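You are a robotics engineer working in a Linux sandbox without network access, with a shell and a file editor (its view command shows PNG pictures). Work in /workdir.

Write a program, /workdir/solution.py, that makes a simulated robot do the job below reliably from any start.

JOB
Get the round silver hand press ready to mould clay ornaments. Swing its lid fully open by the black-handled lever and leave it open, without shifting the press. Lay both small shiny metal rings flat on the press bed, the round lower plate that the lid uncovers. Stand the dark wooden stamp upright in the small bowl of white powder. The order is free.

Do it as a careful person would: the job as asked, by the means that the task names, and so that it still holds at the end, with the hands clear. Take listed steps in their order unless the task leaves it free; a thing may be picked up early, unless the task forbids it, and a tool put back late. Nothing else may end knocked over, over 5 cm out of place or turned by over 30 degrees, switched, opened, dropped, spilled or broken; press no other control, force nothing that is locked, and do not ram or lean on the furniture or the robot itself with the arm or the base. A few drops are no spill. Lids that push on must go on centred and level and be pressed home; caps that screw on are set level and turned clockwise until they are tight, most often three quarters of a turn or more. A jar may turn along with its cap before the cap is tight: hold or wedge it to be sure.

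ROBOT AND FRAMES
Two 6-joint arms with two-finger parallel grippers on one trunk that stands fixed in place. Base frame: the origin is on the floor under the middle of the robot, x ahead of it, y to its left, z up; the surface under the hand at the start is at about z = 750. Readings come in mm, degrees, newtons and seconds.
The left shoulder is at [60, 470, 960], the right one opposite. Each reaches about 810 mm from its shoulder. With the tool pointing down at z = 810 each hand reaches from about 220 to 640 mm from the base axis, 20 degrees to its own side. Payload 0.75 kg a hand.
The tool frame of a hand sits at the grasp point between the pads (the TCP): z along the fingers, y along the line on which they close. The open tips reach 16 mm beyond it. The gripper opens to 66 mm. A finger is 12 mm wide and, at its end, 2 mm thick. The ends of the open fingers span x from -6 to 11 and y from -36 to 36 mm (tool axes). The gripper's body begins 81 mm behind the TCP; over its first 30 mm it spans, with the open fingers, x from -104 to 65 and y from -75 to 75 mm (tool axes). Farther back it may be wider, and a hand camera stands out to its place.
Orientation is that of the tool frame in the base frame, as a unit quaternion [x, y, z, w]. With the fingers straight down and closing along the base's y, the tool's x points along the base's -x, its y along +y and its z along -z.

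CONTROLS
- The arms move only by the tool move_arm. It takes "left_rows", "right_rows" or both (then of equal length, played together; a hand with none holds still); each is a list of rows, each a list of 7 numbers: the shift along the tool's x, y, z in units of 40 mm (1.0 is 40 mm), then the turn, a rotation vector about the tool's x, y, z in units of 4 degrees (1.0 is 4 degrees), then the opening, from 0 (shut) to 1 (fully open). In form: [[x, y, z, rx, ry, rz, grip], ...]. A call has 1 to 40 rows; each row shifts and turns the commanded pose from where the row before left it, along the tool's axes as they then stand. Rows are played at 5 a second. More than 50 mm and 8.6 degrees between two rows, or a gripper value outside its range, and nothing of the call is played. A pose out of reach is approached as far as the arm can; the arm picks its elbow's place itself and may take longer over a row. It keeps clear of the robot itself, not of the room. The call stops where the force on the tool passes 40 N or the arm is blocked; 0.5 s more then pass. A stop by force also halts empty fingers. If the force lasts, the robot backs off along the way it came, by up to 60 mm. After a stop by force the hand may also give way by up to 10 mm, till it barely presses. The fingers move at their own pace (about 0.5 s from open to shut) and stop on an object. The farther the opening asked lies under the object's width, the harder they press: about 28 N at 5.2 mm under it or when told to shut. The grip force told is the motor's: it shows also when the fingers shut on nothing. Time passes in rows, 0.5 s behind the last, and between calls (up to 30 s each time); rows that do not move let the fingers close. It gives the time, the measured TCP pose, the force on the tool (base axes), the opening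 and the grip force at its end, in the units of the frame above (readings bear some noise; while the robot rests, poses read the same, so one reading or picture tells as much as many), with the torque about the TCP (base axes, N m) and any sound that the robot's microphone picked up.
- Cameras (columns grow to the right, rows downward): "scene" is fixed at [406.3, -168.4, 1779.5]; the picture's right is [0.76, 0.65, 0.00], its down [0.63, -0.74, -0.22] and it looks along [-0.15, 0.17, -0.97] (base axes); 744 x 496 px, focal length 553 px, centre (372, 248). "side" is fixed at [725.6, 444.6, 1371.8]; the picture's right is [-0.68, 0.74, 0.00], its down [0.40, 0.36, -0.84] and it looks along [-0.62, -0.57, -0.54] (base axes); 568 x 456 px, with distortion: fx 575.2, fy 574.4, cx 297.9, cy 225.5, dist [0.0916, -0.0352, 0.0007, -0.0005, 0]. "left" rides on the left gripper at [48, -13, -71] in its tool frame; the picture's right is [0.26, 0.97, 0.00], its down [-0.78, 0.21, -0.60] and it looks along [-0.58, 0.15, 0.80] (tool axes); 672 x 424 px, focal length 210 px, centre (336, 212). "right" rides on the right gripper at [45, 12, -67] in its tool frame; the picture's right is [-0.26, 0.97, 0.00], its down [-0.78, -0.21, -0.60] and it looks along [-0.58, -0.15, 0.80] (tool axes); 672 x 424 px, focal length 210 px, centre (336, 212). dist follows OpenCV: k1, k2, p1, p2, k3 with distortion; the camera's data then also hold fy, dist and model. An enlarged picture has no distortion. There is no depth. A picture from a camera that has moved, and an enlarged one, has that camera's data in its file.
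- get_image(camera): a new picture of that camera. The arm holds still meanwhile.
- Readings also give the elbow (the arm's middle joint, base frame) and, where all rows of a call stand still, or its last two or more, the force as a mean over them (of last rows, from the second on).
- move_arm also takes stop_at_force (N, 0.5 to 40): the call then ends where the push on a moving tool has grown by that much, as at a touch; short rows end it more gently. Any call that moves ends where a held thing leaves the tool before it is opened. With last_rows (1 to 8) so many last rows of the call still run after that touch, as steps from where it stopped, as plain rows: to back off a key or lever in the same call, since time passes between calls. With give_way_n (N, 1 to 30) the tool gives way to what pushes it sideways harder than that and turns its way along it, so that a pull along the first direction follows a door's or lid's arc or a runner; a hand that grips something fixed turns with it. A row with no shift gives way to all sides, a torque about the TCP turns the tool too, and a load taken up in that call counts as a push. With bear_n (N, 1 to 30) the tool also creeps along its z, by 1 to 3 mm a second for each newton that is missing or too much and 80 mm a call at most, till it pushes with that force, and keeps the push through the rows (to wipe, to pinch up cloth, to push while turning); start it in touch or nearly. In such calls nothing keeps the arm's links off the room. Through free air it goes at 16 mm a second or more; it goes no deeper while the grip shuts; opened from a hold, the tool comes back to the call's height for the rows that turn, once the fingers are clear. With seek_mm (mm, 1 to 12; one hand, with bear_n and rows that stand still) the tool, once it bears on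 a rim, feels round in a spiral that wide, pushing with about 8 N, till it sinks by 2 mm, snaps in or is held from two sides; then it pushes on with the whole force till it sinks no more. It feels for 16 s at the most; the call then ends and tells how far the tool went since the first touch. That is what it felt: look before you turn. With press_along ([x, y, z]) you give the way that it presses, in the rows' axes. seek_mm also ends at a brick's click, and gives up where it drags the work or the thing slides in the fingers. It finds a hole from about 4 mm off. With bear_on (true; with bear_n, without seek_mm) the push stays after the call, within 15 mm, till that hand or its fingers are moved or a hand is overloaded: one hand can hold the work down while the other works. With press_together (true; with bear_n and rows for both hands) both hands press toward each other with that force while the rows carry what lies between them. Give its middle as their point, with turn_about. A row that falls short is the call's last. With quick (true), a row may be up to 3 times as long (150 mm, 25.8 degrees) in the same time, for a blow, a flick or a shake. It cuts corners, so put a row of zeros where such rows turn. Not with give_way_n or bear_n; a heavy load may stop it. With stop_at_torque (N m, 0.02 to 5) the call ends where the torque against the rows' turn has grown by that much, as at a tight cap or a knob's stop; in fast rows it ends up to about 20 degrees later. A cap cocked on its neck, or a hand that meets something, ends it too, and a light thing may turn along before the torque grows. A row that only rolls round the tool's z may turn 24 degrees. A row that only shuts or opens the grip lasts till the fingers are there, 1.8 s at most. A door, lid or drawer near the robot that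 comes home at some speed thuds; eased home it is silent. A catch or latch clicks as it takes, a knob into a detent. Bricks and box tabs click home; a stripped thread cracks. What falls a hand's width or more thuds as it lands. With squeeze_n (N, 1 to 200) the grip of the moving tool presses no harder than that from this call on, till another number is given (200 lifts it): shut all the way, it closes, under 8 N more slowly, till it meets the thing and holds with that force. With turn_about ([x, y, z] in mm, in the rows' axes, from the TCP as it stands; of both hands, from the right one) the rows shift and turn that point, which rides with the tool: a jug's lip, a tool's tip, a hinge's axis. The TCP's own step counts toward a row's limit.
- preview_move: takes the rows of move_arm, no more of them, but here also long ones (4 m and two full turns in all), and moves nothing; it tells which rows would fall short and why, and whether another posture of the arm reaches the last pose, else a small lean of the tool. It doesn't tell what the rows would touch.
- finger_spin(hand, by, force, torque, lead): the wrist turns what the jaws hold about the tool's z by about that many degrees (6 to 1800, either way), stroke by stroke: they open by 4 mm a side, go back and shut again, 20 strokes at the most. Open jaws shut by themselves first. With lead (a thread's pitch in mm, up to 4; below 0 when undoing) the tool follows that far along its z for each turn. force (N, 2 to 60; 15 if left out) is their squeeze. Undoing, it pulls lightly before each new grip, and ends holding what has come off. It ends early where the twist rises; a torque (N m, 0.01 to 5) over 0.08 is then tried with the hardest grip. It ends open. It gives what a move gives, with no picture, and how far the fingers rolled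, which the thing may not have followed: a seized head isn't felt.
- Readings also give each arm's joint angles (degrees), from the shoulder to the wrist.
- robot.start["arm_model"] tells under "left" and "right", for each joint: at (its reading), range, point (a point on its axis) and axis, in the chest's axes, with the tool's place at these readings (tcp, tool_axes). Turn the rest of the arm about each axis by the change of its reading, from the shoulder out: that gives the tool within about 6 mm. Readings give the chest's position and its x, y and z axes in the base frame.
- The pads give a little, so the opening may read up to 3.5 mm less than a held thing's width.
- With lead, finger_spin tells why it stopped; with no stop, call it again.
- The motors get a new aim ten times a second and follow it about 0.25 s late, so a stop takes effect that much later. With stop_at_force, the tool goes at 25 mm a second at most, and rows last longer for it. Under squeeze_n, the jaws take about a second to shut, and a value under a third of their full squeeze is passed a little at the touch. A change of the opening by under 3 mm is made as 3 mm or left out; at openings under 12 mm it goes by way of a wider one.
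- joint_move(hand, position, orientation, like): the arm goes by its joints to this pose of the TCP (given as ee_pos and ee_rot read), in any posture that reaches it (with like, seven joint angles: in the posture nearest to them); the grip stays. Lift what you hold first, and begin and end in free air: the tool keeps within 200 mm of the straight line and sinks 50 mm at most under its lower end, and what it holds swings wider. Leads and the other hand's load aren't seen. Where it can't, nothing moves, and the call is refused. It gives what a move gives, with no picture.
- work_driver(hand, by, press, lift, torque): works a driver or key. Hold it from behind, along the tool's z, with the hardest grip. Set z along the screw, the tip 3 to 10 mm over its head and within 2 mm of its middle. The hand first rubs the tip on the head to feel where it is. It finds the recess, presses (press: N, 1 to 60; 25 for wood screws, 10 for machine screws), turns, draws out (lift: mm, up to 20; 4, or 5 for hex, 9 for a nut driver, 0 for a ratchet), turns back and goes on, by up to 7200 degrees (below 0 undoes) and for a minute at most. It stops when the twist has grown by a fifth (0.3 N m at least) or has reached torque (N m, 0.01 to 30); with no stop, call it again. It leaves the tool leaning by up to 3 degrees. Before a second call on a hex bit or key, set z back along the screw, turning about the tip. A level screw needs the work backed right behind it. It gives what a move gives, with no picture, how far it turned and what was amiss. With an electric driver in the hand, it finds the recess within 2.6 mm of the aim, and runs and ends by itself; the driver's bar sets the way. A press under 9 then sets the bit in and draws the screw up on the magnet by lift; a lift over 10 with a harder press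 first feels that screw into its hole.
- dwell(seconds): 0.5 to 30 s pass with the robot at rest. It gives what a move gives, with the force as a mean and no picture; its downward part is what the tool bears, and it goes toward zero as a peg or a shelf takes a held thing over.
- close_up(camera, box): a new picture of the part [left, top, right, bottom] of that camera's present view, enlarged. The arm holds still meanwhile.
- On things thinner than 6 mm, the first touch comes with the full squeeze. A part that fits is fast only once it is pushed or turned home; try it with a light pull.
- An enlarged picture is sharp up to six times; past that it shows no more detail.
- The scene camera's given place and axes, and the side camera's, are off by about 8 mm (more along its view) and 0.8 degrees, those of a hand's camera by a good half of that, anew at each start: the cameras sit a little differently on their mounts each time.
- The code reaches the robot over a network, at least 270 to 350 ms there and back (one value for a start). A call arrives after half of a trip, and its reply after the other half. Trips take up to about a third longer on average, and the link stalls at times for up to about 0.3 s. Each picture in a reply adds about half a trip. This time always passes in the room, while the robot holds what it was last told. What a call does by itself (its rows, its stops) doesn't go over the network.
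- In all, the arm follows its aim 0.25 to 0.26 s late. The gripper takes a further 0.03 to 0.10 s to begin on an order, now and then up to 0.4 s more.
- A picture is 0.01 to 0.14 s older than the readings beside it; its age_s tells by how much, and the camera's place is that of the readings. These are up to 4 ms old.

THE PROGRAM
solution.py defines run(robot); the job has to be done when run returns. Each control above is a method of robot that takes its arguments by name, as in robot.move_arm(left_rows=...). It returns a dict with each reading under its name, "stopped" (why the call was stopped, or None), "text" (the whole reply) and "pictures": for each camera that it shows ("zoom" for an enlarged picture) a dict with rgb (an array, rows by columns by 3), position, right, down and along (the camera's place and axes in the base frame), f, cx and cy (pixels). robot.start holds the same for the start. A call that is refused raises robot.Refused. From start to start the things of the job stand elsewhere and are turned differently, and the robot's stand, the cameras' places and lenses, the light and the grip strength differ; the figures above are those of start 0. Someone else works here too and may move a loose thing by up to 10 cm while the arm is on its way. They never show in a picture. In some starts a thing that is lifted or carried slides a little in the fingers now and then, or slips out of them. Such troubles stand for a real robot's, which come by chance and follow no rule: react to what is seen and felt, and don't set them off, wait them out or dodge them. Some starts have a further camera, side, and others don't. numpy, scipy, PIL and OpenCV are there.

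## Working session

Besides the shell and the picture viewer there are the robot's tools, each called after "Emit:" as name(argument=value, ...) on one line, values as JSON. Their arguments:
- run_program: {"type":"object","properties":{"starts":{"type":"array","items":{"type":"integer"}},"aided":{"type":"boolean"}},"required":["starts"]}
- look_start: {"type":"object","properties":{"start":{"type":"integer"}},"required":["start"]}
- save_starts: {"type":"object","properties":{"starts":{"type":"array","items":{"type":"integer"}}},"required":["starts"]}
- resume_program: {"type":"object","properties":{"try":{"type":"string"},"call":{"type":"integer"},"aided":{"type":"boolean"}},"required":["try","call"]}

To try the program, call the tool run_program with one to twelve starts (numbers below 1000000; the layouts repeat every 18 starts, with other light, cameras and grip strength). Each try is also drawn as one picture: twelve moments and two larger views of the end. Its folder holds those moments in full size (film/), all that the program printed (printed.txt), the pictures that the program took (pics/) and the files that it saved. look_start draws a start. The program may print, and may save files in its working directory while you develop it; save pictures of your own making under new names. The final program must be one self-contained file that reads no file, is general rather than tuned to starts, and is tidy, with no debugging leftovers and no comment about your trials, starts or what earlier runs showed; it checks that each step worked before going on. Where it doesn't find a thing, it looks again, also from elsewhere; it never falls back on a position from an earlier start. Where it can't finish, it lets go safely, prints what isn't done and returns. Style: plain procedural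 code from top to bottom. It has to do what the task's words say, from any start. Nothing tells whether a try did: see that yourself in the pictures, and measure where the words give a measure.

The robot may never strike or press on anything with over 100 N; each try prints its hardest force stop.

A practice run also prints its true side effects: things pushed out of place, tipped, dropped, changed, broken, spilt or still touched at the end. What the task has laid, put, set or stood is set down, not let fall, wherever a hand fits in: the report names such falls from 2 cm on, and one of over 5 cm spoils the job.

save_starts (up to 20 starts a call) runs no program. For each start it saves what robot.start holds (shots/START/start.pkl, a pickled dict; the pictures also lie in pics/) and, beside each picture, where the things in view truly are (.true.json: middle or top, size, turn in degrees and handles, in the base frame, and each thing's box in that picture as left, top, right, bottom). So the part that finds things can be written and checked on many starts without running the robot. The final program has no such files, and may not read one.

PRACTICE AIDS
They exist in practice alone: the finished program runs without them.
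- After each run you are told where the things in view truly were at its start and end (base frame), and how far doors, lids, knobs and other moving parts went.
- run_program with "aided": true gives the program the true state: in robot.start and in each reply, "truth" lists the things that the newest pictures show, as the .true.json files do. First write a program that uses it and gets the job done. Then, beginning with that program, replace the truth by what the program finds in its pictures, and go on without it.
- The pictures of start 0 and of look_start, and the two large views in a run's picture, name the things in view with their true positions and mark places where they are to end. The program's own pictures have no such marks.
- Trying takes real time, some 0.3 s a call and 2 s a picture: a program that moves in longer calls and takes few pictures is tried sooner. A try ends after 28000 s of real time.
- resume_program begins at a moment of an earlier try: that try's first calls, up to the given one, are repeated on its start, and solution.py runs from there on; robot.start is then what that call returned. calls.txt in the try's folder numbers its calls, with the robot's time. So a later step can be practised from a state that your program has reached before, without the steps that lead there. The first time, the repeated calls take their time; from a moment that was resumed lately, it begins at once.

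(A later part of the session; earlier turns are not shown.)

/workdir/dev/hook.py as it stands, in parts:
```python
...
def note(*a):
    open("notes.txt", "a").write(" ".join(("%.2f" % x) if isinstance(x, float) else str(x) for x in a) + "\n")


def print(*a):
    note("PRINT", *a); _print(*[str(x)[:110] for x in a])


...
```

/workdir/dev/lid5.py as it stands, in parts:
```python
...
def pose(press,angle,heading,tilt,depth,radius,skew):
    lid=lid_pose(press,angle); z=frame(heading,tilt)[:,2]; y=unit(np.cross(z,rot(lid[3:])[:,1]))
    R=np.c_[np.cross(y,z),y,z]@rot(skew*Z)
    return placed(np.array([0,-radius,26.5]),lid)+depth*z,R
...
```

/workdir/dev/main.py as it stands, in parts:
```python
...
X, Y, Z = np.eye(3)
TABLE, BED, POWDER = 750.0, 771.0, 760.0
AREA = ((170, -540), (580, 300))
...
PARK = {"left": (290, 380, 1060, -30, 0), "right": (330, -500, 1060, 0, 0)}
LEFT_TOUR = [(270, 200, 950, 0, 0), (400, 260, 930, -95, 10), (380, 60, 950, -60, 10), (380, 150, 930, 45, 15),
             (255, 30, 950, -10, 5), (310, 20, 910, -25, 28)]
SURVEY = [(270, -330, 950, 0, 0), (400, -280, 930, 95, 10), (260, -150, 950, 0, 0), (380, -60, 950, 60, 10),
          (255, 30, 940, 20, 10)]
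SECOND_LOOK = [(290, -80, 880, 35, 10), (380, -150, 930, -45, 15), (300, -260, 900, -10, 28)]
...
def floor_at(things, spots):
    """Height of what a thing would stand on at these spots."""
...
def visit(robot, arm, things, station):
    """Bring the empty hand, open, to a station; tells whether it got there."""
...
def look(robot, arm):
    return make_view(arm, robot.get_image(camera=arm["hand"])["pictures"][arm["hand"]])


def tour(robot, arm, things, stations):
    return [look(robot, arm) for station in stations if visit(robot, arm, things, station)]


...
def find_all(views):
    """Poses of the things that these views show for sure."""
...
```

```bash
cd /workdir; sed -n 330,660p dev/main.py
```

```text
        if solve(arm, way, arm["q"]) is None:
            return -99
        rise = max(spot[2] for spot, _ in way) - max(way[0][0][2], p[2])
        return min(room(*pose) for pose in way) - (max(rise - 20, 0) / 20 if load else 0)

    ways = [line(arm, p, R, pace, bulge) for bulge in ((0, 0, 0), (-50, -50, 0), (-100, 0, 0))]
    ways.insert(3 if load else 1, sweep(arm, p, R, pace))
    least = min(room(*tool(arm)), room(p, R), margin) - 1
    value, way = first_good(map(lifted, ways), merit, margin - 2 if load else least)
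    if value < min(least, 3):
        raise Trouble("the %s hand has no clear way" % arm["hand"])
    if length(way[0][0] - tool(arm)[0]) > 3:
        move(robot, arm, *way[0], CREEP if load else SLOW)
    follow(robot, arm, way[1:], 0.2)


def set_grip(robot, arm, opening, rows=3):
    arm["grip"] = min(opening, OPEN)
    still = [[0, 0, 0, 0, 0, 0, arm["grip"] / OPEN]] * rows
    take_readings(arm, robot.move_arm(**{arm["hand"] + "_rows": still}, squeeze_n=18))


def visit(robot, arm, things, station):
    """Bring the empty hand, open, to a station; tells whether it got there."""
    for attempt in range(4):
        try:
            p, R = tool(arm)
            if p[2] < 860 or attempt:
                move(robot, arm, np.r_[p[:2] - 10 * attempt * R[:2, 2], max(p[2] + 15, 870)], R, SLOW)
            if arm["grip"] < OPEN:
                set_grip(robot, arm, OPEN)
            travel(robot, arm, things, np.array(station[:3], float), frame(*station[3:]))
            return True
        except (Trouble, robot.Refused) as trouble:
            print("On the way:", trouble)
    return False


# ---------------------------------------------------------------- cameras

def camera_pose(arm, q, fix):
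    p, R, _ = forward(arm, q + fix[:6])
    return p + R @ (arm["lens"] + fix[6:9]), R @ rot(fix[9:]) @ arm["look"]


def make_view(arm, picture):
    p, R = camera_pose(arm, arm["q"], arm["fix"])
    return {"arm": arm, "q": arm["q"], "opening": arm["opening"], "p": p, "R": R, "f": picture["f"],
            "c": np.array([picture["cx"], picture["cy"]]) - 0.5, "rgb": picture["rgb"]}


def look(robot, arm):
    return make_view(arm, robot.get_image(camera=arm["hand"])["pictures"][arm["hand"]])


def tour(robot, arm, things, stations):
    return [look(robot, arm) for station in stations if visit(robot, arm, things, station)]


def project(view, points):
    d = (points - view["p"]) @ view["R"]
    return view["c"] + view["f"] * d[..., :2] / np.maximum(d[..., 2:], 1.0)


def search(score, mean, spread, first, rounds):
    """Maximise score by sampling around the best tries so far."""
    rng, cov = np.random.default_rng(0), np.diag(np.square(spread)).astype(float)
    for k in range(rounds):
        tries = rng.multivariate_normal(mean, cov, 400 if k else first)
        values = score(tries)
        best = tries[np.argsort(-values)[:25]]
        mean, cov = best.mean(0), np.atleast_2d(np.cov(best.T)) * 1.6
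    return best[0], values.max()


def fit_lens(arm, views):
    """Shift of a hand camera on its mount, from the outline of the open fingers."""
    bright = np.mean([np.minimum(v["rgb"].max(2), 130) for v in views], 0)
    view = dict(views[0], p=arm["lens"], R=arm["look"])
    outline = np.array([[13, 47.4, -13], [6.8, 34.6, 17], [6.8, 33.85, 17], [-3.15, 33.5, 16.3], [-19.4, 38, -29]])
    points, normals = [], []
    for side, (k, n) in itertools.product((-1, 1), ((0, 20), (2, 14), (3, 24))):
        a, b = outline[k:k + 2] * [1, side, 1]
        t = side * unit(project(view, a) - project(view, b))
        points += list(np.linspace(a, b, n + 4)[2:-2])
        normals += [[t[1], -t[0]]] * n

    def contrast(shifts):
        uv, across = project(view, points - shifts[:, None]), 1.3 * blur * np.array(normals)
        outer, inner = [ndi.map_coordinates(image, (uv + d).T[::-1], order=1, mode="nearest") for d in (across, -across)]
        return (outer - inner).mean(0)

    shift = np.zeros(3)
    for blur, spread in ((2.0, [7, 6, 9]), (0.7, [1, 1, 1.5])):
        image = ndi.gaussian_filter(bright, blur)
        shift, _ = search(contrast, shift, spread, 3000, 9)
    return shift


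def in_tool_axes(view):
    arm = view["arm"]
    return dict(view, p=arm["lens"] + arm["fix"][6:9], R=rot(arm["fix"][9:]) @ arm["look"])


def free_pixels(view):
    """The part of a hand camera's picture that the fingers leave free."""
    lens, mask = in_tool_axes(view), np.zeros(view["rgb"].shape[:2], np.uint8)
    finger = np.array([[7, 0.5, 17], [7, 2, 17], [-3.5, 0.3, 17], [-20, 4.5, -29], [-30, 6, -62], [-30, 8, -100],
                       [13, 15, -13], [16, 19, -22], [19, 30, -42], [26, 40, -52], [0, 45, -85]])
    for side in (-1, 1):
        corners = project(lens, (finger + view["opening"] / 2 * Y) * [1, side, 1])
        cv2.fillConvexPoly(mask, cv2.convexHull(corners.astype(np.int32)), 1)
    return cv2.dilate(mask, np.ones((5, 5), np.uint8)) == 0


def matched_rays(views):
    """Pairs of views that share a feature, and the feature's ray in each of the two."""
    sift = cv2.SIFT_create(2500, contrastThreshold=0.01, enable_precise_upscale=True)
    earlier, pairs, rays = [], [], []
    for i, view in enumerate(views):
        free = ndi.binary_erosion(free_pixels(view), iterations=4).astype(np.uint8)
        spots, codes = sift.detectAndCompute(cv2.cvtColor(view["rgb"], cv2.COLOR_RGB2GRAY), free)
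        if len(spots) < 2:
            continue
        ray = unit(np.c_[(np.array([s.pt for s in spots]) - view["c"]) / view["f"], np.ones(len(spots))])
        codes = np.sqrt(codes / codes.sum(1, keepdims=True))
        for j, ray_j, codes_j in earlier:
            gap = 1 - codes @ codes_j.T
            k, two = gap.argmin(1), np.partition(gap, 1, axis=1)
            sure = (gap.argmin(0)[k] == np.arange(len(k))) & (two[:, 0] < 0.7 * two[:, 1])
            pairs += [(i, j)] * sure.sum()
            rays.append(np.stack([ray[sure], ray_j[k[sure]]], 1))
        earlier.append((i, ray, codes))
    return np.array(pairs), np.vstack(rays)


def calibrate(arms, views):
    """Fit each arm's fix (6 joint offsets, camera shift, camera turn) so that matched rays meet.

    Returns the number of matches that agree, for the arm that has fewer.
    """
    owner = np.array([int(v["arm"] is arms[1]) for v in views])
    prior, spread = np.zeros((2, 12)), np.tile([1, 1, 1, 4, 4, 4, 0.25, 0.25, 0.25, 0.4, 0.4, 0.4], 2)
    for k, arm in enumerate(arms):
        prior[k, 6:9] = arm["fix"][6:9] = fit_lens(arm, [v for v in views if v["arm"] is arm])
    pairs, rays = matched_rays(views)

    def misses(fix):
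        """In pixels: how far two rays pass each other, and how far apart they hit the table."""
        poses = [camera_pose(v["arm"], v["q"], fix[k]) for v, k in zip(views, owner)]
        p = np.array([pose[0] for pose in poses])[pairs]
        d = np.einsum("nkij,nkj->nki", np.array([pose[1] for pose in poses])[pairs], rays)
        base = unit(p[:, 1] - p[:, 0])
        skew = (np.cross(d[:, 0], d[:, 1]) * base).sum(1) / np.sqrt(2.0001 - np.square(d @ base[..., None]).sum((1, 2)))
        depth = (TABLE - p[..., 2]) / np.minimum(d[..., 2], -0.05)
        hits, mid = p + depth[..., None] * d, d.mean(1)
        apart = (hits[:, 0] - hits[:, 1]) / length(depth)[:, None]
        apart -= mid * (apart * mid).sum(1, keepdims=True)
        return views[0]["f"] * np.c_[skew, apart * (d[..., 2] < -0.3).all(1)[:, None]]

    fix = prior.copy()
    for scale in np.r_[np.geomspace(15, 0.7, 14), [0.7] * 6]:
        e = misses(fix)
        J = np.stack([(misses(fix + 0.01 * step.reshape(2, 12)) - e).ravel() / 0.01 for step in np.eye(24)], 1)
        size = np.c_[e[:, 0], np.tile(length(e[:, 1:])[:, None], 3)]
        w = ((scale + size ** 2 / scale) ** -2 * ([1] + [scale < 3] * 3)).ravel()
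        H = J.T @ (J * w[:, None]) + np.diag(spread ** -2.0)
        fix -= np.linalg.solve(H, J.T @ (w * e.ravel()) + (fix - prior).ravel() / spread ** 2).reshape(2, 12)
    for arm, row in zip(arms, fix):
        arm["fix"] = row
    for view in views:
        view["p"], view["R"] = camera_pose(view["arm"], view["q"], view["arm"]["fix"])
        view.pop("maps", None)
    return np.bincount(owner[pairs[abs(e[:, 0]) < 1]].ravel(), minlength=2).min()


# ---------------------------------------------------------------- finding things

def ramp(value, zero, one):
    return np.clip((value - zero) / (one - zero), 0, 1)


def cue_maps(view):
    """A sharp and a soft stack of maps: free, edge direction (two), dark red, black."""
    if "maps" not in view:
        rgb, free = cv2.GaussianBlur(view["rgb"].astype(np.float32), (0, 0), 0.7), free_pixels(view)
        r, g, b = np.moveaxis(rgb, 2, 0)
        hue, light, warm = (g - b) / np.maximum(r - b, 1), rgb.mean(2), (r - b) / (r + 10)
        wood = free & (warm > 0.37) & (r > 90)
        wood_hue, wood_light = (np.median(hue[wood]), np.median(light[wood])) if wood.sum() > 2000 else (0.44, 120)
        red = ramp(wood_hue - hue, 0.03, 0.12) * ramp(light / wood_light, 1.05, 0.8) * ramp(warm, 0.1, 0.25)
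        black = ramp(light / wood_light, 0.85, 0.55) * ramp(warm, 0.5, 0.3)
        gy, gx = np.gradient(np.log(rgb + 25), axis=(0, 1))
        view["maps"] = []
        for blur in (0.6, 1.4):
            a, c, t = [cv2.GaussianBlur(m.sum(2), (0, 0), blur) for m in (gx * gx - gy * gy, 2 * gx * gy, gx * gx + gy * gy)]
            t = np.sqrt(t * (t + 0.012)) + 1e-6
            maps = np.stack([free, a / t, c / t, red, black], 2) * free[..., None]
            view["maps"].append(np.pad(maps.astype(np.float32), ((1, 1), (1, 1), (0, 0))))
    return view["maps"]


def cues_at(view, soft, points):
    maps = cue_maps(view)[soft]
    uv = view["c"].astype(np.float32) + 1.5 + view["f"] * points[..., :2] / np.maximum(points[..., 2:], 1)
    return maps[np.clip(uv[..., 1], 0, maps.shape[0] - 1).astype(int), np.clip(uv[..., 0], 0, maps.shape[1] - 1).astype(int)]


def likeness(views, name, poses, soft=False):
    """From 0 to 1: how well the views show the thing at each of these poses."""
    model, poses = SHAPES[name], np.atleast_2d(poses)
    turns = np.swapaxes(Rot.from_rotvec(poses[:, 3:], degrees=True).as_matrix(), 1, 2)
    edge, edge_seen, colour, colour_seen = np.zeros((4, len(poses)))
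    for view in views:
        origin = (poses[:, :3] - view["p"]) @ view["R"]
        near = length(origin) < 560
        R, origin = (turns[near] @ view["R"]).astype(np.float32), origin[near, None].astype(np.float32)
        p, t = origin + model["edges"][:, 0] @ R, model["edges"][:, 1] @ R
        tx, ty = np.moveaxis(t[..., :2] * p[..., 2:] - p[..., :2] * t[..., 2:], 2, 0)
        course = np.stack([ty * ty - tx * tx, -2 * tx * ty], 2) / (tx * tx + ty * ty + 1e-6)[..., None]
        if name in LOOSE:
            course -= course.mean(1, keepdims=True)  # a straight line must not pass for a circle seen edge-on
        cue = cues_at(view, soft, p)
        edge[near] += (cue[..., 1:3] * course).sum(2).mean(1)
        edge_seen[near] += cue[..., 0].mean(1)
        if model["colour"]:
            cue = cues_at(view, soft, origin + model["skin"] @ R)
            colour[near] += cue[..., model["colour"]].mean(1)
            colour_seen[near] += cue[..., 0].mean(1)
    least = 0.55 + 0.1 * len(views)
    edge = np.maximum(edge, 0) / np.maximum(edge_seen, least)
    return np.sqrt(edge * colour / np.maximum(colour_seen, least)) if model["colour"] else edge


def refine(score, pose, spread):
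    """Improve a pose along the axes that have a spread; returns the pose and its score."""
    free = np.flatnonzero(spread)
    basis = np.eye(6)[free]
    step, value = search(lambda s: score(pose + s @ basis), np.zeros(len(free)), np.array(spread)[free],
                         300 * len(free), 3 + len(free))
    return pose + step @ basis, value


def grid(things, low, high, step=3.0):
    """Upright poses all over a patch of the table, each on what lies there."""
    poses = np.stack(np.meshgrid(*[np.arange(a, b + 1, step) for a, b in zip(low, high)], 0, 0, 0, 0), -1).reshape(-1, 6)
    poses[:, 2] = floor_at(things, poses)
    return poses


def scan(views, name, poses, spread=(2, 2, 0, 0, 0, 0)):
    """The best of these poses, refined, and its score."""
    values = np.concatenate([likeness(views, name, part, True) for part in np.array_split(poses, len(poses) // 20000 + 1)])
    found = []
    for _ in range(3):
        best = poses[values.argmax()]
        values[length(poses - best) < 10] = -1
        found.append(refine(lambda tries: likeness(views, name, tries), best, spread))
    return max(found, key=lambda f: f[1])


def find_thing(views, things, name, low, high):
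    """Pose and score of a thing: upright, unless it is seen clearly better askew or on its side."""
    poses = grid(things, low, high)
    for other in set(LOOSE) & set(things):
        poses = poses[length(poses[:, :2] - things[other][:2]) > 15]
    if "bowl" in things and name != "stamp":
        poses = poses[length(poses[:, :2] - things["bowl"][:2]) > 60]
    upright, value = scan(views, name, poses)
    if name not in LOOSE:
        return upright, value
    loosely = (3, 3, 3, 8, 8, 0)
    found = [refine(lambda tries: likeness(views, name, tries), upright, loosely)]
    if value < SURE[name]:
        radius, lean = LOOSE[name][2:]
        sides = [np.r_[0, 0, radius, rot(heading * Z) @ Y * lean] for heading in range(0, 360, 20)]
        found += [scan(views, name, tries, loosely) for tries in (poses + 8 * np.eye(6)[2], np.vstack([poses[::3] + side for side in sides]))]
    pose, best = max(found, key=lambda f: f[1])
    return (pose, best - 0.05) if best > value + 0.1 else (upright, value)


def lid_poses(states):
    """Lid poses of press states [x, y, z, lid angle, 0, turn]."""
    turns = Rot.from_rotvec(np.outer(states[:, 5], Z), degrees=True)
    lids = turns * Rot.from_rotvec(np.outer(-states[:, 3], X), degrees=True)
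    return np.c_[states[:, :3] + turns.apply(HINGE), lids.as_rotvec(degrees=True)]


def find_press(views):
    """State and score of the press. The shut lid or the bare bed gives its middle, the black handle the rest."""
    def lid_score(states):
        return likeness(views, "lid", lid_poses(states))

    def open_score(states):
        return np.sqrt(lid_score(states) * likeness(views, "press", states * [1, 1, 1, 0, 0, 1]))

    found = []
    for name, score, angles, play in (("disc", lid_score, [0], 0), ("press", open_score, range(20, 110, 4), 2)):
        middle, _ = scan(views, name, grid({}, *AREA))
        states = middle + [[0, 0, 0, angle, 0, turn] for angle in angles for turn in range(-180, 180, 2)]
        found.append(refine(score, states[score(states).argmax()], [2, 2, 0, play, 0, 1]))
    return max(found, key=lambda f: f[1])


def find_all(views):
    """Poses of the things that these views show for sure."""
    things = {}
    state, value = find_press(views)
    note("   press", state, value)
    if value > SURE["press"]:
        things["press"], things["lid"] = state * [1, 1, 1, 0, 0, 1], lid_poses(state[None])[0]
    for name in ("bowl", *LOOSE):
        pose, value = find_thing(views, things, name, *AREA)
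        note("   " + name, pose, value)
        if value > SURE[name]:
            things[name] = pose
    return things


def survey(robot, arm, things):
    """Find all things anew; while one is missing, look again from other places."""
    stations = list(SURVEY)
    if "press" in things:
        stations.append((*(things["press"][:2] - [170, 90]), 960, 55, 45))
    views, rng = tour(robot, arm, things, stations), np.random.default_rng()
    found = find_all(views)
    for _ in range(2):
        if len(found) == 6:
            break
        views = views[-6:] + tour(robot, arm, things, SECOND_LOOK + rng.uniform(-1, 1, (3, 5)) * [20, 40, 0, 15, 5] + [0, 0, 20, 0, 0])
        found = max(found, find_all(views), key=len)
```

```bash
cd /workdir; sed -n 660,980p dev/main.py; cat dev/hook.py
```

```text
        found = max(found, find_all(views), key=len)
    return found


# ---------------------------------------------------------------- the lid

def lean_of(pose):
    return np.degrees(np.arccos(np.clip(rot(pose[3:])[2, 2], -1, 1)))


def swing(press, angles, hold):
    """Tool poses that hold the handle from the side, one finger under it and one over it."""
    hand, shut, wide = hold
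    poses = []
    for angle in angles:
        lid = lid_pose(press, angle)
        z = rot(press[3:]) @ frame(*(shut + np.subtract(wide, shut) * angle / LID_STOP))[:, 2]
        y = unit(np.cross(z, rot(lid[3:])[:, 1])) * (1 if hand == "left" else -1)
        poses.append((placed(HANDLE, lid) + 8 * z, np.c_[np.cross(y, z), y, z]))
    return poses


def plan_lid(arms, things):
    """The arm, its hold and the angle to swing to; over the last degrees the lid sinks open by its own weight."""
    angle, points = lean_of(things["lid"]), clutter(things, "press", "lid")

    def merit(option):
        arm, hold, end = option
        poses = swing(things["press"], np.linspace(angle, end, 6), hold)
        p, R = poses[0]
        return min(comfort(arm, poses), clearance([(p, R), (p - 45 * R[:, 2], R)], 40, points))

    value, option = first_good([(arm, hold, end) for end in (103, 101, 99) for hold in HOLDS for arm in arms
                                if arm["hand"] == hold[0] and end > angle], merit, 7.5)
    if value <= 0:
        raise Trouble("no hand has the reach and the room to swing the lid")
    note("lid plan", option[1:], value)
    return option


def swing_to(robot, arm, press, hold, goal):
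    """Swing the handle from where the hand is to this angle, in stages; bears with a few stops."""
    angles, stops = np.arange(LID_STOP), 0
    spots = np.array([p for p, _ in swing(press, angles, hold)])
    angle = angles[length(spots - tool(arm)[0]).argmin()]
    while angle != goal:
        end = np.clip(goal, angle - 40, min(2 * angle + 15, angle + 40))
        try:
            follow(robot, arm, swing(press, angle + (end - angle) * eased(abs(end - angle) / 3), hold))
            angle = end
            note("swing", angle, tool(arm)[0] - swing(press, [angle], hold)[0][0], arm["opening"])
            view = look(robot, arm)
        except Trouble:
            stops += 1
            if stops > 1:
                raise
            angle = angles[length(spots - tool(arm)[0]).argmin()]


def open_lid(robot, arm, things, hold, end):
    """Swing the lid open with the handle loose between the fingers, so that they cannot drag the press."""
    press = things["press"]
    p, R = swing(press, [lean_of(things["lid"])], hold)[0]
    travel(robot, arm, things, p - 55 * R[:, 2] + 25 * Z, R)
    move(robot, arm, p - 45 * R[:, 2], R, SLOW, 2)
    seen = likeness([look(robot, arm)], "handle", things["lid"] + np.outer(range(-7, 8), np.r_[R[:, 1], 0, 0, 0]))
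    note("handle seen", seen.argmax() - 7, seen.max())
    if seen.max() < SURE["handle"]:
        raise Trouble("the handle is not where it was")
    set_grip(robot, arm, 40)
    try:
        if move(robot, arm, p, R, CREEP, 2) > 8:
            raise Trouble("the fingers did not get round the handle")
        note("at handle", tool(arm)[0] - p)
        set_grip(robot, arm, 25)
        try:
            swing_to(robot, arm, press, hold, end)
            things["lid"] = lid_pose(press, LID_STOP)
        except Trouble:
            things["lid"] = lid_pose(press, 0)
            swing_to(robot, arm, press, hold, 0)
            raise
    finally:
        for opening in (31, 37, 46):
            set_grip(robot, arm, opening, 1)
        p, R = tool(arm)
        move(robot, arm, p - 70 * R[:, 2], R, SLOW)
        view = look(robot, arm)


# ---------------------------------------------------------------- loose things

def bearing(arm, p):
    d = p[:2] - arm["point"][0, :2]
    return np.degrees(np.arctan2(d[1], d[0]))


def above(p, R):
    """Where the hand waits over a grip: clear of the things, with the grip in the camera's view."""
    return p + np.r_[-30 * R[:2, 2], max(TABLE + 78 - p[2], 45)]


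def grip_point(things, name, R):
    """Where the TCP goes to grip a thing: far enough back for the fingertips to miss what it stands on."""
    p = placed(LOOSE[name][0] * Z, things[name])
    return p + max(floor_at(things, p) + 21 - p[2], 0) * R[:, 2] / R[2, 2]


def held_pose(pose, p, R):
    """Pose of a thing in the axes of the tool, once the fingers have centred it."""
    foot, axis = (pose[:3] - p) @ R, rot(pose[3:])[:, 2] @ R
    return np.array([foot[0], 0, foot[2], 0, 180 + np.degrees(np.arctan2(-axis[0], -axis[2])), 0])


def standing(name, held, spot, heading):
    """Tool pose that stands a held thing on a spot, as upright as the hand can lean."""
    tilt = np.clip(held[4] - 180, -40, 48)
    R = frame(heading, tilt)
    return spot - R @ held[:3] + LOOSE[name][2] * abs(np.sin(np.radians(held[4] - 180 - tilt))) * Z, R


def goal_spots(things, name):
    """Where a thing may end, each spot with the most that it is worth. The first ring is best at the back."""
    if name == "stamp":
        return [(np.r_[things["bowl"][:2], POWDER], AMPLE)]
    taken = [things[other] for other in LOOSE if other != name and other in things and things[other][2] > BED - 5]
    spots = [(np.r_[things["press"][:2], BED] + radius * rot(turn * Z)[:, 0], AMPLE if taken or abs(turn) < 60 else 7)
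             for radius in ((27, 38) if name == "large ring" else (35, 44)) for turn in (0, 180, -45, 45, 135, -135, -90, 90)]
    return [(spot, worth) for spot, worth in spots if all(length(spot[:2] - pose[:2]) > 58 for pose in taken)]


def plan_put(arm, things, name, held, spots):
    """Merit, and the spot and heading, for setting a held thing down."""
    points = clutter(things, name, "press")

    def merit(option):
        p, R = standing(name, held, *option[:2])
        poses = [(p, R), (above(p, R), R)]
        room = clearance(poses, LOOSE[name][1] + 12, points)
        return min(room, comfort(arm, poses), option[2]) if room > 0 else -99

    value, option = first_good([(spot, bearing(arm, spot) + turn, worth) for spot, worth in spots
                                for turn in (0, -25, 25, -50, 50, -75, 75)], merit)
    return value, option[:2]


def plan_pick(arms, things, name, failures):
    """The arm and tool axes for a grip from which the thing can also be set down at its goal."""
    pose, points, opening = things[name], clutter(things, name), min(LOOSE[name][1] + 20, OPEN)
    axis, puts, rng = rot(pose[3:])[:, 2], {}, np.random.default_rng()
    if lean_of(pose) < 20:
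        options = [(arm, frame(bearing(arm, pose) + turn, tilt)) for tilt in (12, 22, 2, 30, 37) for arm in arms
                   for turn in (0, -20, 20, -40, 40, -60, 60, -80, 80)]
    else:
        options = [(arm, frame(np.degrees(np.arctan2(axis[1], axis[0])) + turn, tilt)) for turn in (0, 180)
                   for tilt in (-35, 35, -20, 20, 0) for arm in arms]

    def merit(option):
        arm, R = option
        p = grip_point(things, name, R)
        poses, held = [(p, R), (above(p, R), R)], held_pose(pose, p, R)
        value = min(clearance(poses, opening, points), comfort(arm, poses), (78 - abs(held[4] - 184)) / 2)
        if value <= 0:
            return value
        key = arm["hand"], round(held[4])
        if key not in puts:
            puts[key] = plan_put(arm, things, name, held, goal_spots(things, name))[0]
        return min(value, puts[key], AMPLE) * rng.uniform(1 - min(0.3 * failures, 0.6), 1)

    value, option = first_good(options, merit)
    if value <= 0:
        raise Trouble("no hand has the reach and the room to move the " + name)
    note(name, "plan", option[0]["hand"], value, np.degrees(np.arctan2(-option[1][0, 1], option[1][1, 1])), np.degrees(np.arcsin(-option[1][2, 0])))
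    return option


def holds(arm, name):
    return LOOSE[name][1] - 9 < arm["opening"] < LOOSE[name][1] + 4 and arm["grip"] == 0


def pick(robot, arm, things, name, R):
    """Grip a thing after a close look at it; returns its pose in the tool's axes."""
    hover = above(grip_point(things, name, R), R)
    travel(robot, arm, things, hover + 20 * Z, R)
    set_grip(robot, arm, LOOSE[name][1] + 20)
    move(robot, arm, hover, R, SLOW, 2.5)
    pose, value = scan([look(robot, arm)], name, things[name] + grid({}, (-15, -15), (15, 15)) * [1, 1, 0, 0, 0, 0])
    note(name, "seen", pose - things[name], value)
    if value < SURE[name] or length(pose - things[name]) > 15:
        raise Trouble("the %s is no longer where it was" % name)
    things[name] = pose
    p = grip_point(things, name, R)
    move(robot, arm, (p + 3 * above(p, R)) / 4, R, CREEP, 1.5)
    if move(robot, arm, p, R, CREEP, 3) > 7:
        raise Trouble("the fingers did not get down beside the " + name)
    note(name, "miss", tool(arm)[0] - p)
    set_grip(robot, arm, 0, 7)
    note(name, "opening", arm["opening"])
    if not holds(arm, name):
        set_grip(robot, arm, LOOSE[name][1] + 20)
        raise Trouble("the fingers did not close on the " + name)
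    return held_pose(pose, *tool(arm))


def carry(robot, arm, things, name, held, spots):
    """Bring a held thing over one of the spots and see how it sits in the fingers by then."""
    value, option = plan_put(arm, things, name, held, spots)
    if value <= -4:
        raise Trouble("there is no room to set the %s down" % name)
    note(name, "put", option[0], option[1], value)
    p, R = standing(name, held, *option)
    travel(robot, arm, things, p + (24 if name == "stamp" else 14) * Z, R, (name, held))
    lens = in_tool_axes(look(robot, arm))
    if not holds(arm, name):
        raise Trouble("the %s slipped out of the fingers" % name)
    seen, value = refine(lambda poses: likeness([lens], name, poses) - 0.004 * length(poses - held), held, [4, 1, 4, 0, 6, 0])
    note(name, "held", held, seen - held, value, arm["opening"])
    return (seen if value > SURE[name] else held), *option


def bowl_is_below(robot, arm, things):
    """Find the bowl anew, if need be from higher up; tells whether the hand is still right over it."""
    old = things["bowl"]
    for rise in (0, 50):
        if rise:
            p, R = tool(arm)
            move(robot, arm, p + rise * Z, R, SLOW)
        pose, value = find_thing([look(robot, arm)], {}, "bowl", old[:2] - 110, old[:2] + 110)
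        note("bowl seen", pose - old, value)
        if value > SURE["bowl"]:
            things["bowl"] = pose
            return not rise and length(pose - old) < 6
    raise Trouble("the bowl is no longer where it was")


def set_down(robot, arm, name, held, spot, heading):
    p, R = standing(name, held, spot, heading)
    move(robot, arm, p + 10 * Z, R, CREEP, 2)
    move(robot, arm, p - Z, R, CREEP, 3)
    note(name, "down", tool(arm)[0] - p)
    view = look(robot, arm)
    if tool(arm)[0][2] - p[2] > 10:
        raise Trouble("the %s did not get down to its place" % name)
    set_grip(robot, arm, LOOSE[name][1] + 12, 5)
    p, R = tool(arm)
    move(robot, arm, above(p, R), R, CREEP)


def move_thing(robot, arm, things, name, R):
    """Take a thing to its goal; if that fails with the thing still in hand, set it back where it stood."""
    held = pick(robot, arm, things, name, R)
    try:
        held, spot, heading = carry(robot, arm, things, name, held, goal_spots(things, name))
        if name == "stamp" and not bowl_is_below(robot, arm, things):
            held, spot, heading = carry(robot, arm, things, name, held, goal_spots(things, name))
        set_down(robot, arm, name, held, spot, heading)
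        things[name] = np.r_[spot, 0, 0, 0]
    finally:
        if holds(arm, name):
            origin = np.r_[things[name][:2], floor_at(things, things[name])]
            set_down(robot, arm, name, *carry(robot, arm, things, name, held, [(origin, AMPLE)]))


# ---------------------------------------------------------------- the job

def is_done(things, step):
    base = "bowl" if step == "stamp" else "press"
    if step not in things or base not in things:
        return False
    if step == "lid":
        return lean_of(things["lid"]) > LID_STOP - 4
    pose = things[step]
    return (length(pose[:2] - things[base][:2]) < (22 if step == "stamp" else 52) and lean_of(pose) < (12 if step == "stamp" else 6)
            and abs(pose[2] - floor_at(things, pose)) < 5)


def can_begin(things, step):
    if step.endswith("ring"):
        return "large ring" in things and "small ring" in things and is_done(things, "lid")
    return step in things and (step == "lid" or "bowl" in things)


def run(robot):
    left, right = arms = [make_arm(robot.start, hand) for hand in ("left", "right")]
    views = [make_view(arm, robot.start["pictures"][arm["hand"]]) for arm in arms]
    visit(robot, right, {}, PARK["right"])
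    views += tour(robot, left, {}, LEFT_TOUR)
    visit(robot, left, {}, PARK["left"])
    views += tour(robot, right, {}, SURVEY + SECOND_LOOK)
    note("matches", calibrate(arms, views), left["fix"], right["fix"])
    things = find_all([view for view in views if view["arm"] is right])

    failures = dict.fromkeys(("lid", "large ring", "small ring", "stamp"), 0)
    for _ in range(12):
        if all(is_done(things, step) for step in failures):
            break
        steps = [step for step in failures if can_begin(things, step) and not is_done(things, step)]
        if steps:
            step = min(steps, key=lambda step: failures[step] // 2)
            arm = left
            note("STEP", step)
            try:
                arm, *plan = plan_lid(arms, things) if step == "lid" else plan_pick((right, left), things, step, failures[step])
                if arm is left and not visit(robot, right, things, PARK["right"]):
                    raise Trouble("the right arm is in the way")
                if step == "lid":
                    open_lid(robot, arm, things, *plan)
                else:
                    move_thing(robot, arm, things, step, *plan)
            except (Trouble, robot.Refused) as trouble:
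                print("%s: %s" % (step, trouble))
            failures[step] += 1
            if arm is left:
                visit(robot, left, things, PARK["left"])
        things = survey(robot, right, things)

    visit(robot, right, things, PARK["right"])
    left_undone = [step for step in failures if not is_done(things, step)]
    print("Not done: " + ", ".join(left_undone) if left_undone else "The press is ready.")


import pickle, traceback, time
np.set_printoptions(precision=1, suppress=True, linewidth=200)
LOG, _look, _run, NOTES, _take, _find_all, FOUND, LAST = [], look, run, [], take_readings, find_all, [], {}
_print = print


def note(*a):
    open("notes.txt", "a").write(" ".join(("%.2f" % x) if isinstance(x, float) else str(x) for x in a) + "\n")


def print(*a):
    note("PRINT", *a); _print(*[str(x)[:110] for x in a])


def take_readings(arm, reply):
    _take(arm, reply)
    f = length(np.array(reply[arm["hand"] + "_ft_force"]))
    if f > 30 or reply.get("stopped") or "heard" in reply.get("text", ""):
        note("  !!", reply["time"], arm["hand"], "force", np.array(reply[arm["hand"] + "_ft_force"]), "q", arm["q"], reply.get("stopped"), [l for l in reply.get("text", "").split("\n") if "heard" in l])


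def look(robot, arm):
    r = robot.get_image(camera=arm["hand"])
    v = make_view(arm, r["pictures"][arm["hand"]])
    T = {t["name"]: t for t in r.get("truth", [])}
    LOG.append((v, T, tool(arm)))
    v["index"] = len(LOG) - 1
    news = []
    for k, t in T.items():
        if k in ("press lid", "press bed", "small ring form", "middle ring form", "flower clay stamp", "chalk powder bowl"):
            s = t["now"] if k == "press lid" else (t["top"], t["yaw"]) if k == "press bed" else (t["centre"], t["tilt"])
            if LAST.get(k) != s:
                news.append("%s %s" % (k, s)); LAST[k] = s
    if news:
        note("  pic", len(LOG) - 1, arm["hand"], "; ".join(news))
    return v


def find_all(views):
    t = time.process_time()
    found = _find_all(views)
    FOUND.append([v.get("index") for v in views])
    note("  survey", FOUND[-1], "cpu %.1f" % (time.process_time() - t))
    for v, _, _ in LOG:
        v.pop("maps", None)
    return found


def run(robot):
    try:
        _run(robot)
    except Exception:
        note(traceback.format_exc()); _print(traceback.format_exc()[-400:])
    for v, _, _ in LOG:
        v.pop("maps", None)
    pickle.dump(LOG, open("log.pkl", "wb")); pickle.dump(FOUND, open("found.pkl", "wb"))
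```

```bash
cd /workdir; for r in runs/011_* runs/012_*; do echo "== $r"; grep -E "lid plan|handle|swing|press bed|matches" $r/notes.txt | sed -E 's/small ring form[^;]*;?//; s/middle ring form[^;]*;?//; s/flower clay stamp[^;]*;?//; s/chalk powder bowl[^;]*;?//' | cut -c1-170 | head -16; done
```

```text
== runs/011_start13
  pic 0 left press lid -0.0;  press bed ([410.0, -10.0, 771.0], 0.0);   
matches 464 [-0.5 -0.2  0.2 -0.9  1.3  3.5  1.6 -4.1 -1.2 -0.3  0.4  0. ] [ 1.3  0.3 -0.2 -1.  -2.4 -2.4 -1.4 -1.5 -3.6 -0.1  0.   0.1]
lid plan (('right', (0, 56), (50, 82)), 103) 11.39
handle seen 4 0.93
at handle [-1.2  0.8 -0.2]
swing 15.00 [-2.4 -3.8 -6.7] 24.50
swing 45.00 [0.3 0.4 3.8] 24.50
  pic 16 right press lid 46.0; press bed ([411.0, -10.0, 771.0], 1.0)
swing 85.00 [-0.8  1.3 -2.1] 24.20
swing 103.00 [-2.2  2.1 -0.8] 24.20
  pic 38 right  press bed ([411.0, -10.0, 771.0], 0.0); 
== runs/011_start3
  pic 0 right press lid -0.0;  press bed ([460.0, -10.0, 771.0], 0.0);   
matches 22 [ 0.6  0.9  0.4 -2.7 -1.8 -1.7  4.2  2.5 -7.  -0.  -0.   0. ] [-0.   0.3 -0.3 -2.2  0.5 -2.5 -2.   1.5  4.4 -0.2  0.8  0.2]
lid plan (('right', (-20, 56), (50, 82)), 99) 8.15
handle seen 2 0.94
at handle [ 0.9 -0.1 -0.9]
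swing 15.00 [-2.4 -2.8 -8. ] 24.80
  pic 8 right press lid 11.6; press bed ([461.0, -10.0, 771.0], 0.0)
swing 45.00 [-1.1  1.8  1. ] 24.80
  pic 9 right press lid 45.3; press bed ([461.0, -10.0, 771.0], 1.0)
swing 85.00 [0.2 0.6 2.2] 24.50
swing 99.00 [-2.   0.6 -1.8] 24.50
== runs/011_start5
  pic 0 left press lid -0.0;  press bed ([410.0, -10.0, 771.0], 0.0);   
matches 683 [-0.6  0.1 -0.4  1.5  0.4 -1.6  4.7 -3.4 -6.7  0.   0.  -0. ] [ 2.   0.4 -0.4 -4.6 -1.3  3.3  5.1 -4.1 -3.5  0.   0.1  0.1]
lid plan (('right', (0, 56), (50, 82)), 103) 11.28
handle seen 1 0.94
at handle [ 1.5 -0.4  0.9]
swing 15.00 [-3.1 -2.9 -7.8] 25.70
swing 45.00 [0.  0.8 3. ] 25.30
  pic 16 right press lid 45.1; press bed ([411.0, -10.0, 771.0], 1.0)
swing 85.00 [-0.6  0.4  1.9] 25.20
swing 103.00 [-3.8  2.5  0.5] 25.00
== runs/011_start6
  pic 0 left press lid -0.0;  press bed ([460.0, 40.0, 771.0], 0.0);   
matches 639 [ 0.1 -0.2 -0.5 -0.   0.1  0.8  4.  -0.2 -5.6 -0.3  0.2  0.1] [ 0.5  0.2 -0.2 -2.3  0.2  0.4 -5.2 -4.  -1.1  0.2 -0.4  0.2]
lid plan (('left', (-30, 53), (-15, 62)), 103) 10.04
handle seen -2 0.82
at handle [ 1.8 -1.4  4. ]
swing 17.00 [-5.9 -2.5 -5.4] 25.50
swing 49.00 [-5.6 -2.7  2.9] 25.10
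swing 89.00 [1.1 1.8 4.7] 24.70
  pic 17 left press lid 89.7; press bed ([461.0, 39.0, 771.0], 1.0)
swing 103.00 [-0.4  0.7  0.9] 24.70
== runs/012_start1
  pic 0 left press lid -0.0;  press bed ([410.0, 90.0, 771.0], 0.0);   
matches 669 [-1.3 -0.5  0.4  2.  -0.9  3.6 -0.8 -2.2  1.8  0.3 -0.1 -0.3] [-2.2  0.2 -0.9  6.6 -1.   2.1  1.4 -0.3 -4.1 -0.   0.   0.2]
lid plan (('left', (-30, 53), (-15, 62)), 103) 13.35
handle seen -4 0.78
at handle [-1.  -0.3 -0.9]
swing 15.00 [-3.3 -1.2 -3.5] 26.60
swing 45.00 [-2.9 -2.5  1.9] 26.60
  pic 16 left press lid 43.3; press bed ([411.0, 89.0, 771.0], 1.0)
swing 85.00 [2.2 0.3 2.9] 26.30
  pic 17 left press lid 85.3; press bed ([412.0, 88.0, 771.0], 2.0)
swing 103.00 [0.4 0.8 0.8] 25.90
== runs/012_start2
  pic 0 left press lid -0.0;  press bed ([410.0, 90.0, 771.0], 0.0);   
matches 916 [-1.   0.1 -0.6  3.4 -1.8  3.1  0.2 -3.2 -5.5  0.2 -0.1 -0.1] [-0.6 -0.1  0.2 -0.1 -0.7  0.4  2.4  2.6 -5.8  0.1  0.1 -0.3]
lid plan (('left', (-30, 53), (-15, 62)), 103) 13.98
handle seen -2 0.76
at handle [-0.6 -0.5 -0.4]
swing 15.00 [-3.   0.8 -4.7] 25.80
swing 45.00 [-2.5 -1.2  1.2] 25.80
swing 85.00 [1.2 1.7 1.9] 25.50
swing 103.00 [ 0.8  0.8 -0.1] 25.50
== runs/012_start4
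  pic 0 left press lid -0.0;  press bed ([410.0, 40.0, 771.0], 0.0);   
matches 882 [-0.1  0.2 -0.1  0.8 -2.1 -0.8 -5.6  3.7  0.9 -0.2 -0.3 -0.1] [-1.   0.2 -0.7  1.3  0.9 -2.4  2.6  2.9 -1.2  0.2  0.5  0.1]
lid plan (('left', (-30, 53), (-15, 62)), 103) 15.53
handle seen -6 0.78
at handle [0.3 0.6 5. ]
swing 17.00 [-3.3 -1.1 -4.9] 25.20
  pic 15 left press lid 14.2; press bed ([411.0, 40.0, 771.0], 1.0)
swing 49.00 [-3.1 -2.4  2.5] 25.30
  pic 16 left press lid 47.5; press bed ([411.0, 39.0, 771.0], 1.0)
swing 89.00 [0.8 0.6 2.6] 25.00
swing 103.00 [-0.4  2.1  0.9] 25.00
== runs/012_start7
  pic 0 left press lid -0.0;  press bed ([410.0, -10.0, 771.0], 0.0);   
matches 816 [ 0.1 -0.2  0.1  0.9 -1.  -0.7  3.6 -1.2 -0.8 -0.3  0.  -0.1] [-0.8 -0.3  0.3  0.7  1.7  2.8 -4.3  2.2 -6.2  0.1  0.1  0.2]
lid plan (('right', (0, 56), (50, 82)), 103) 10.15
handle seen 2 0.93
at handle [-1.   0.9 -0.2]
swing 15.00 [-0.4 -1.7 -5.9] 25.80
swing 45.00 [-1.  -2.   1.4] 25.50
swing 85.00 [ 1.2 -0.1 -0.2] 25.20
swing 103.00 [-2.9  3.3 -0.4] 25.20
== runs/012_start8
  pic 0 left press lid -0.0;  press bed ([410.0, 90.0, 771.0], 0.0);   
matches 649 [-1.2 -0.   0.2  2.9 -0.7  1.5  0.2 -5.1 -1.7  0.1 -0.1 -0. ] [ 0.3 -0.   0.1 -0.6 -1.1  1.3  6.  -4.7 -5.8  0.1  0.2  0.1]
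lid plan (('left', (-30, 53), (-15, 62)), 103) 13.81
handle seen -5 0.79
at handle [-0.6  0.8 -1.6]
swing 15.00 [-3.   0.9 -4.9] 25.40
swing 45.00 [-1.8 -0.9  0.8] 25.40
  pic 16 left press lid 43.9; press bed ([411.0, 90.0, 771.0], 1.0)
swing 85.00 [-0.9  1.5  2.8] 25.00
swing 103.00 [ 0.4  0.5 -0.1] 25.00
== runs/012_start9
  pic 0 left press lid -0.0;  press bed ([410.0, -10.0, 771.0], 0.0);   
matches 576 [-0.9 -0.4  0.2  4.4 -2.5  3.3  7.8  0.9 -3.   0.1  0.2 -0.5] [-1.2 -0.1  0.4  2.3 -1.3 -0.9 -0.7  0.1  3.7 -0.2 -0.2  0.4]
lid plan (('right', (0, 56), (50, 82)), 103) 11.32
handle seen 2 0.94
at handle [0.3 0.5 1.8]
swing 15.00 [-2.1 -2.9 -5.9] 24.10
swing 45.00 [-1.3  0.4  1.8] 24.10
  pic 16 right press lid 45.3; press bed ([411.0, -10.0, 771.0], 1.0)
swing 85.00 [-0.9  1.2  0.4] 24.10
swing 103.00 [-2.3  1.1 -0.3] 23.80
```

```bash
cd /workdir; head -12 runs/011_start3/notes.txt | cut -c1-260; ls runs/011_start3 runs/011_start3/pics | head -50
```

```text
PRINT On the way: the left hand has no clear way
PRINT On the way: the left arm cannot reach that far
PRINT On the way: the left arm cannot reach that far
PRINT On the way: the left arm cannot reach that far
PRINT On the way: the left hand has no clear way
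PRINT On the way: the left arm cannot reach that far
PRINT On the way: the left arm cannot reach that far
PRINT On the way: the left arm cannot reach that far
PRINT On the way: the left hand has no clear way
PRINT On the way: the left arm cannot reach that far
PRINT On the way: the left arm cannot reach that far
PRINT On the way: the left arm cannot reach that far
runs/011_start3:
calls.txt
film
film.png
found.pkl
log.pkl
notes.txt
pics
printed.txt
solution.py

runs/011_start3/pics:
000_left.json
000_left.png
000_right.json
000_right.png
000_scene.json
000_scene.png
000_side.json
000_side.png
006_right.json
006_right.png
010_right.json
010_right.png
014_right.json
014_right.png
017_right.json
017_right.png
032_right.json
032_right.png
036_right.json
036_right.png
039_right.json
039_right.png
046_right.json
046_right.png
055_right.json
055_right.png
059_right.json
059_right.png
063_right.json
063_right.png
066_right.json
066_right.png
073_right.json
073_right.png
079_right.json
079_right.png
083_right.json
083_right.png
```

```bash
cd /workdir; cp dev/main.py dev/main_v3.py; python - <<'EOF'
import re
s = open('dev/main.py').read()
s = s.replace("TABLE, BED, POWDER = 750.0, 771.0, 760.0", "TABLE, BED, POWDER = 750.0, 771.0, 761.0")
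s = s.replace("and abs(pose[2] - floor_at(things, pose)) < 5)", "and abs(pose[2] - floor_at(things, pose)) < 8)")
s = s.replace('np.outer(range(-7, 8), np.r_[R[:, 1], 0, 0, 0]))\n    note("handle seen", seen.argmax() - 7, seen.max())',
              'np.outer(range(-8, 9), np.r_[R[:, 1], 0, 0, 0]))\n    note("handle seen", seen.argmax() - 8, seen.max())')
s = s.replace('''def tour(robot, arm, things, stations):
    return [look(robot, arm) for station in stations if visit(robot, arm, things, station)]
''', '''def tour(robot, arm, things, stations, vary=False):
    """Pictures from these stations or, with vary, from other places near them."""
    if vary:
        stations = stations + np.random.default_rng().uniform([-20, -40, 10, -15, -5], [20, 40, 30, 15, 5], (len(stations), 5))
    return [look(robot, arm) for station in stations if visit(robot, arm, things, station)]
''')
s = s.replace('''    views, rng = tour(robot, arm, things, stations), np.random.default_rng()
''', '''    views = tour(robot, arm, things, stations)
''')
s = s.replace('''        views = views[-6:] + tour(robot, arm, things, SECOND_LOOK + rng.uniform(-1, 1, (3, 5)) * [20, 40, 0, 15, 5] + [0, 0, 20, 0, 0])
''', '''        views = views[-6:] + tour(robot, arm, things, SECOND_LOOK, vary=True)
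''')
s = s.replace('''    visit(robot, right, {}, PARK["right"])
    views += tour(robot, left, {}, LEFT_TOUR)
    visit(robot, left, {}, PARK["left"])
    views += tour(robot, right, {}, SURVEY + SECOND_LOOK)
    note("matches", calibrate(arms, views), left["fix"], right["fix"])
    things = find_all([view for view in views if view["arm"] is right])
''', '''    for attempt in range(3):
        if visit(robot, right, {}, PARK["right"]):
            views += tour(robot, left, {}, LEFT_TOUR, vary=attempt > 0)
        if visit(robot, left, {}, PARK["left"]):
            views += tour(robot, right, {}, SURVEY + SECOND_LOOK, vary=attempt > 0)
        if calibrate(arms, views) >= 100:
            break
    else:
        print("Nothing is done: the arms could not be calibrated.")
        return
    things = find_all([view for view in views if view["arm"] is right][-9:])
''')
open('dev/main.py','w').write(s)
h = open('dev/hook.py').read()
if '_calibrate' not in h:
    h = h.replace("def run(robot):", '''_calibrate = calibrate


def calibrate(arms, views):
    n = _calibrate(arms, views)
    note("matches", n, arms[0]["fix"], arms[1]["fix"])
    return n


def run(robot):''')
    open('dev/hook.py','w').write(h)
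EOF
diff dev/main_v3.py dev/main.py; cat dev/main.py dev/hook.py > solution.py; python -c "import ast;ast.parse(open('solution.py').read())"; cat dev/brief.sh
```

```text
17c17
< TABLE, BED, POWDER = 750.0, 771.0, 760.0
---
> TABLE, BED, POWDER = 750.0, 771.0, 761.0
385c385,388
< def tour(robot, arm, things, stations):
---
> def tour(robot, arm, things, stations, vary=False):
>     """Pictures from these stations or, with vary, from other places near them."""
>     if vary:
>         stations = stations + np.random.default_rng().uniform([-20, -40, 10, -15, -5], [20, 40, 30, 15, 5], (len(stations), 5))
654c657
<     views, rng = tour(robot, arm, things, stations), np.random.default_rng()
---
>     views = tour(robot, arm, things, stations)
659c662
<         views = views[-6:] + tour(robot, arm, things, SECOND_LOOK + rng.uniform(-1, 1, (3, 5)) * [20, 40, 0, 15, 5] + [0, 0, 20, 0, 0])
---
>         views = views[-6:] + tour(robot, arm, things, SECOND_LOOK, vary=True)
725,726c728,729
<     seen = likeness([look(robot, arm)], "handle", things["lid"] + np.outer(range(-7, 8), np.r_[R[:, 1], 0, 0, 0]))
<     note("handle seen", seen.argmax() - 7, seen.max())
---
>     seen = likeness([look(robot, arm)], "handle", things["lid"] + np.outer(range(-8, 9), np.r_[R[:, 1], 0, 0, 0]))
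>     note("handle seen", seen.argmax() - 8, seen.max())
933c936
<             and abs(pose[2] - floor_at(things, pose)) < 5)
---
>             and abs(pose[2] - floor_at(things, pose)) < 8)
945,950c948,958
<     visit(robot, right, {}, PARK["right"])
<     views += tour(robot, left, {}, LEFT_TOUR)
<     visit(robot, left, {}, PARK["left"])
<     views += tour(robot, right, {}, SURVEY + SECOND_LOOK)
<     note("matches", calibrate(arms, views), left["fix"], right["fix"])
<     things = find_all([view for view in views if view["arm"] is right])
---
>     for attempt in range(3):
>         if visit(robot, right, {}, PARK["right"]):
>             views += tour(robot, left, {}, LEFT_TOUR, vary=attempt > 0)
>         if visit(robot, left, {}, PARK["left"]):
>             views += tour(robot, right, {}, SURVEY + SECOND_LOOK, vary=attempt > 0)
>         if calibrate(arms, views) >= 100:
>             break
>     else:
>         print("Nothing is done: the arms could not be calibrated.")
>         return
>     things = find_all([view for view in views if view["arm"] is right][-9:])
#!/bin/bash
for r in "$@"; do echo "== $r"; grep -v -E "^   (press|bowl|stamp|large|small)|survey|^swing|STEP| put | miss |opening|pic 0 |^matches" runs/$r/notes.txt | sed 's/flower clay //; s/ ring form//g; s/  */ /g' | cut -c1-130; done
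```

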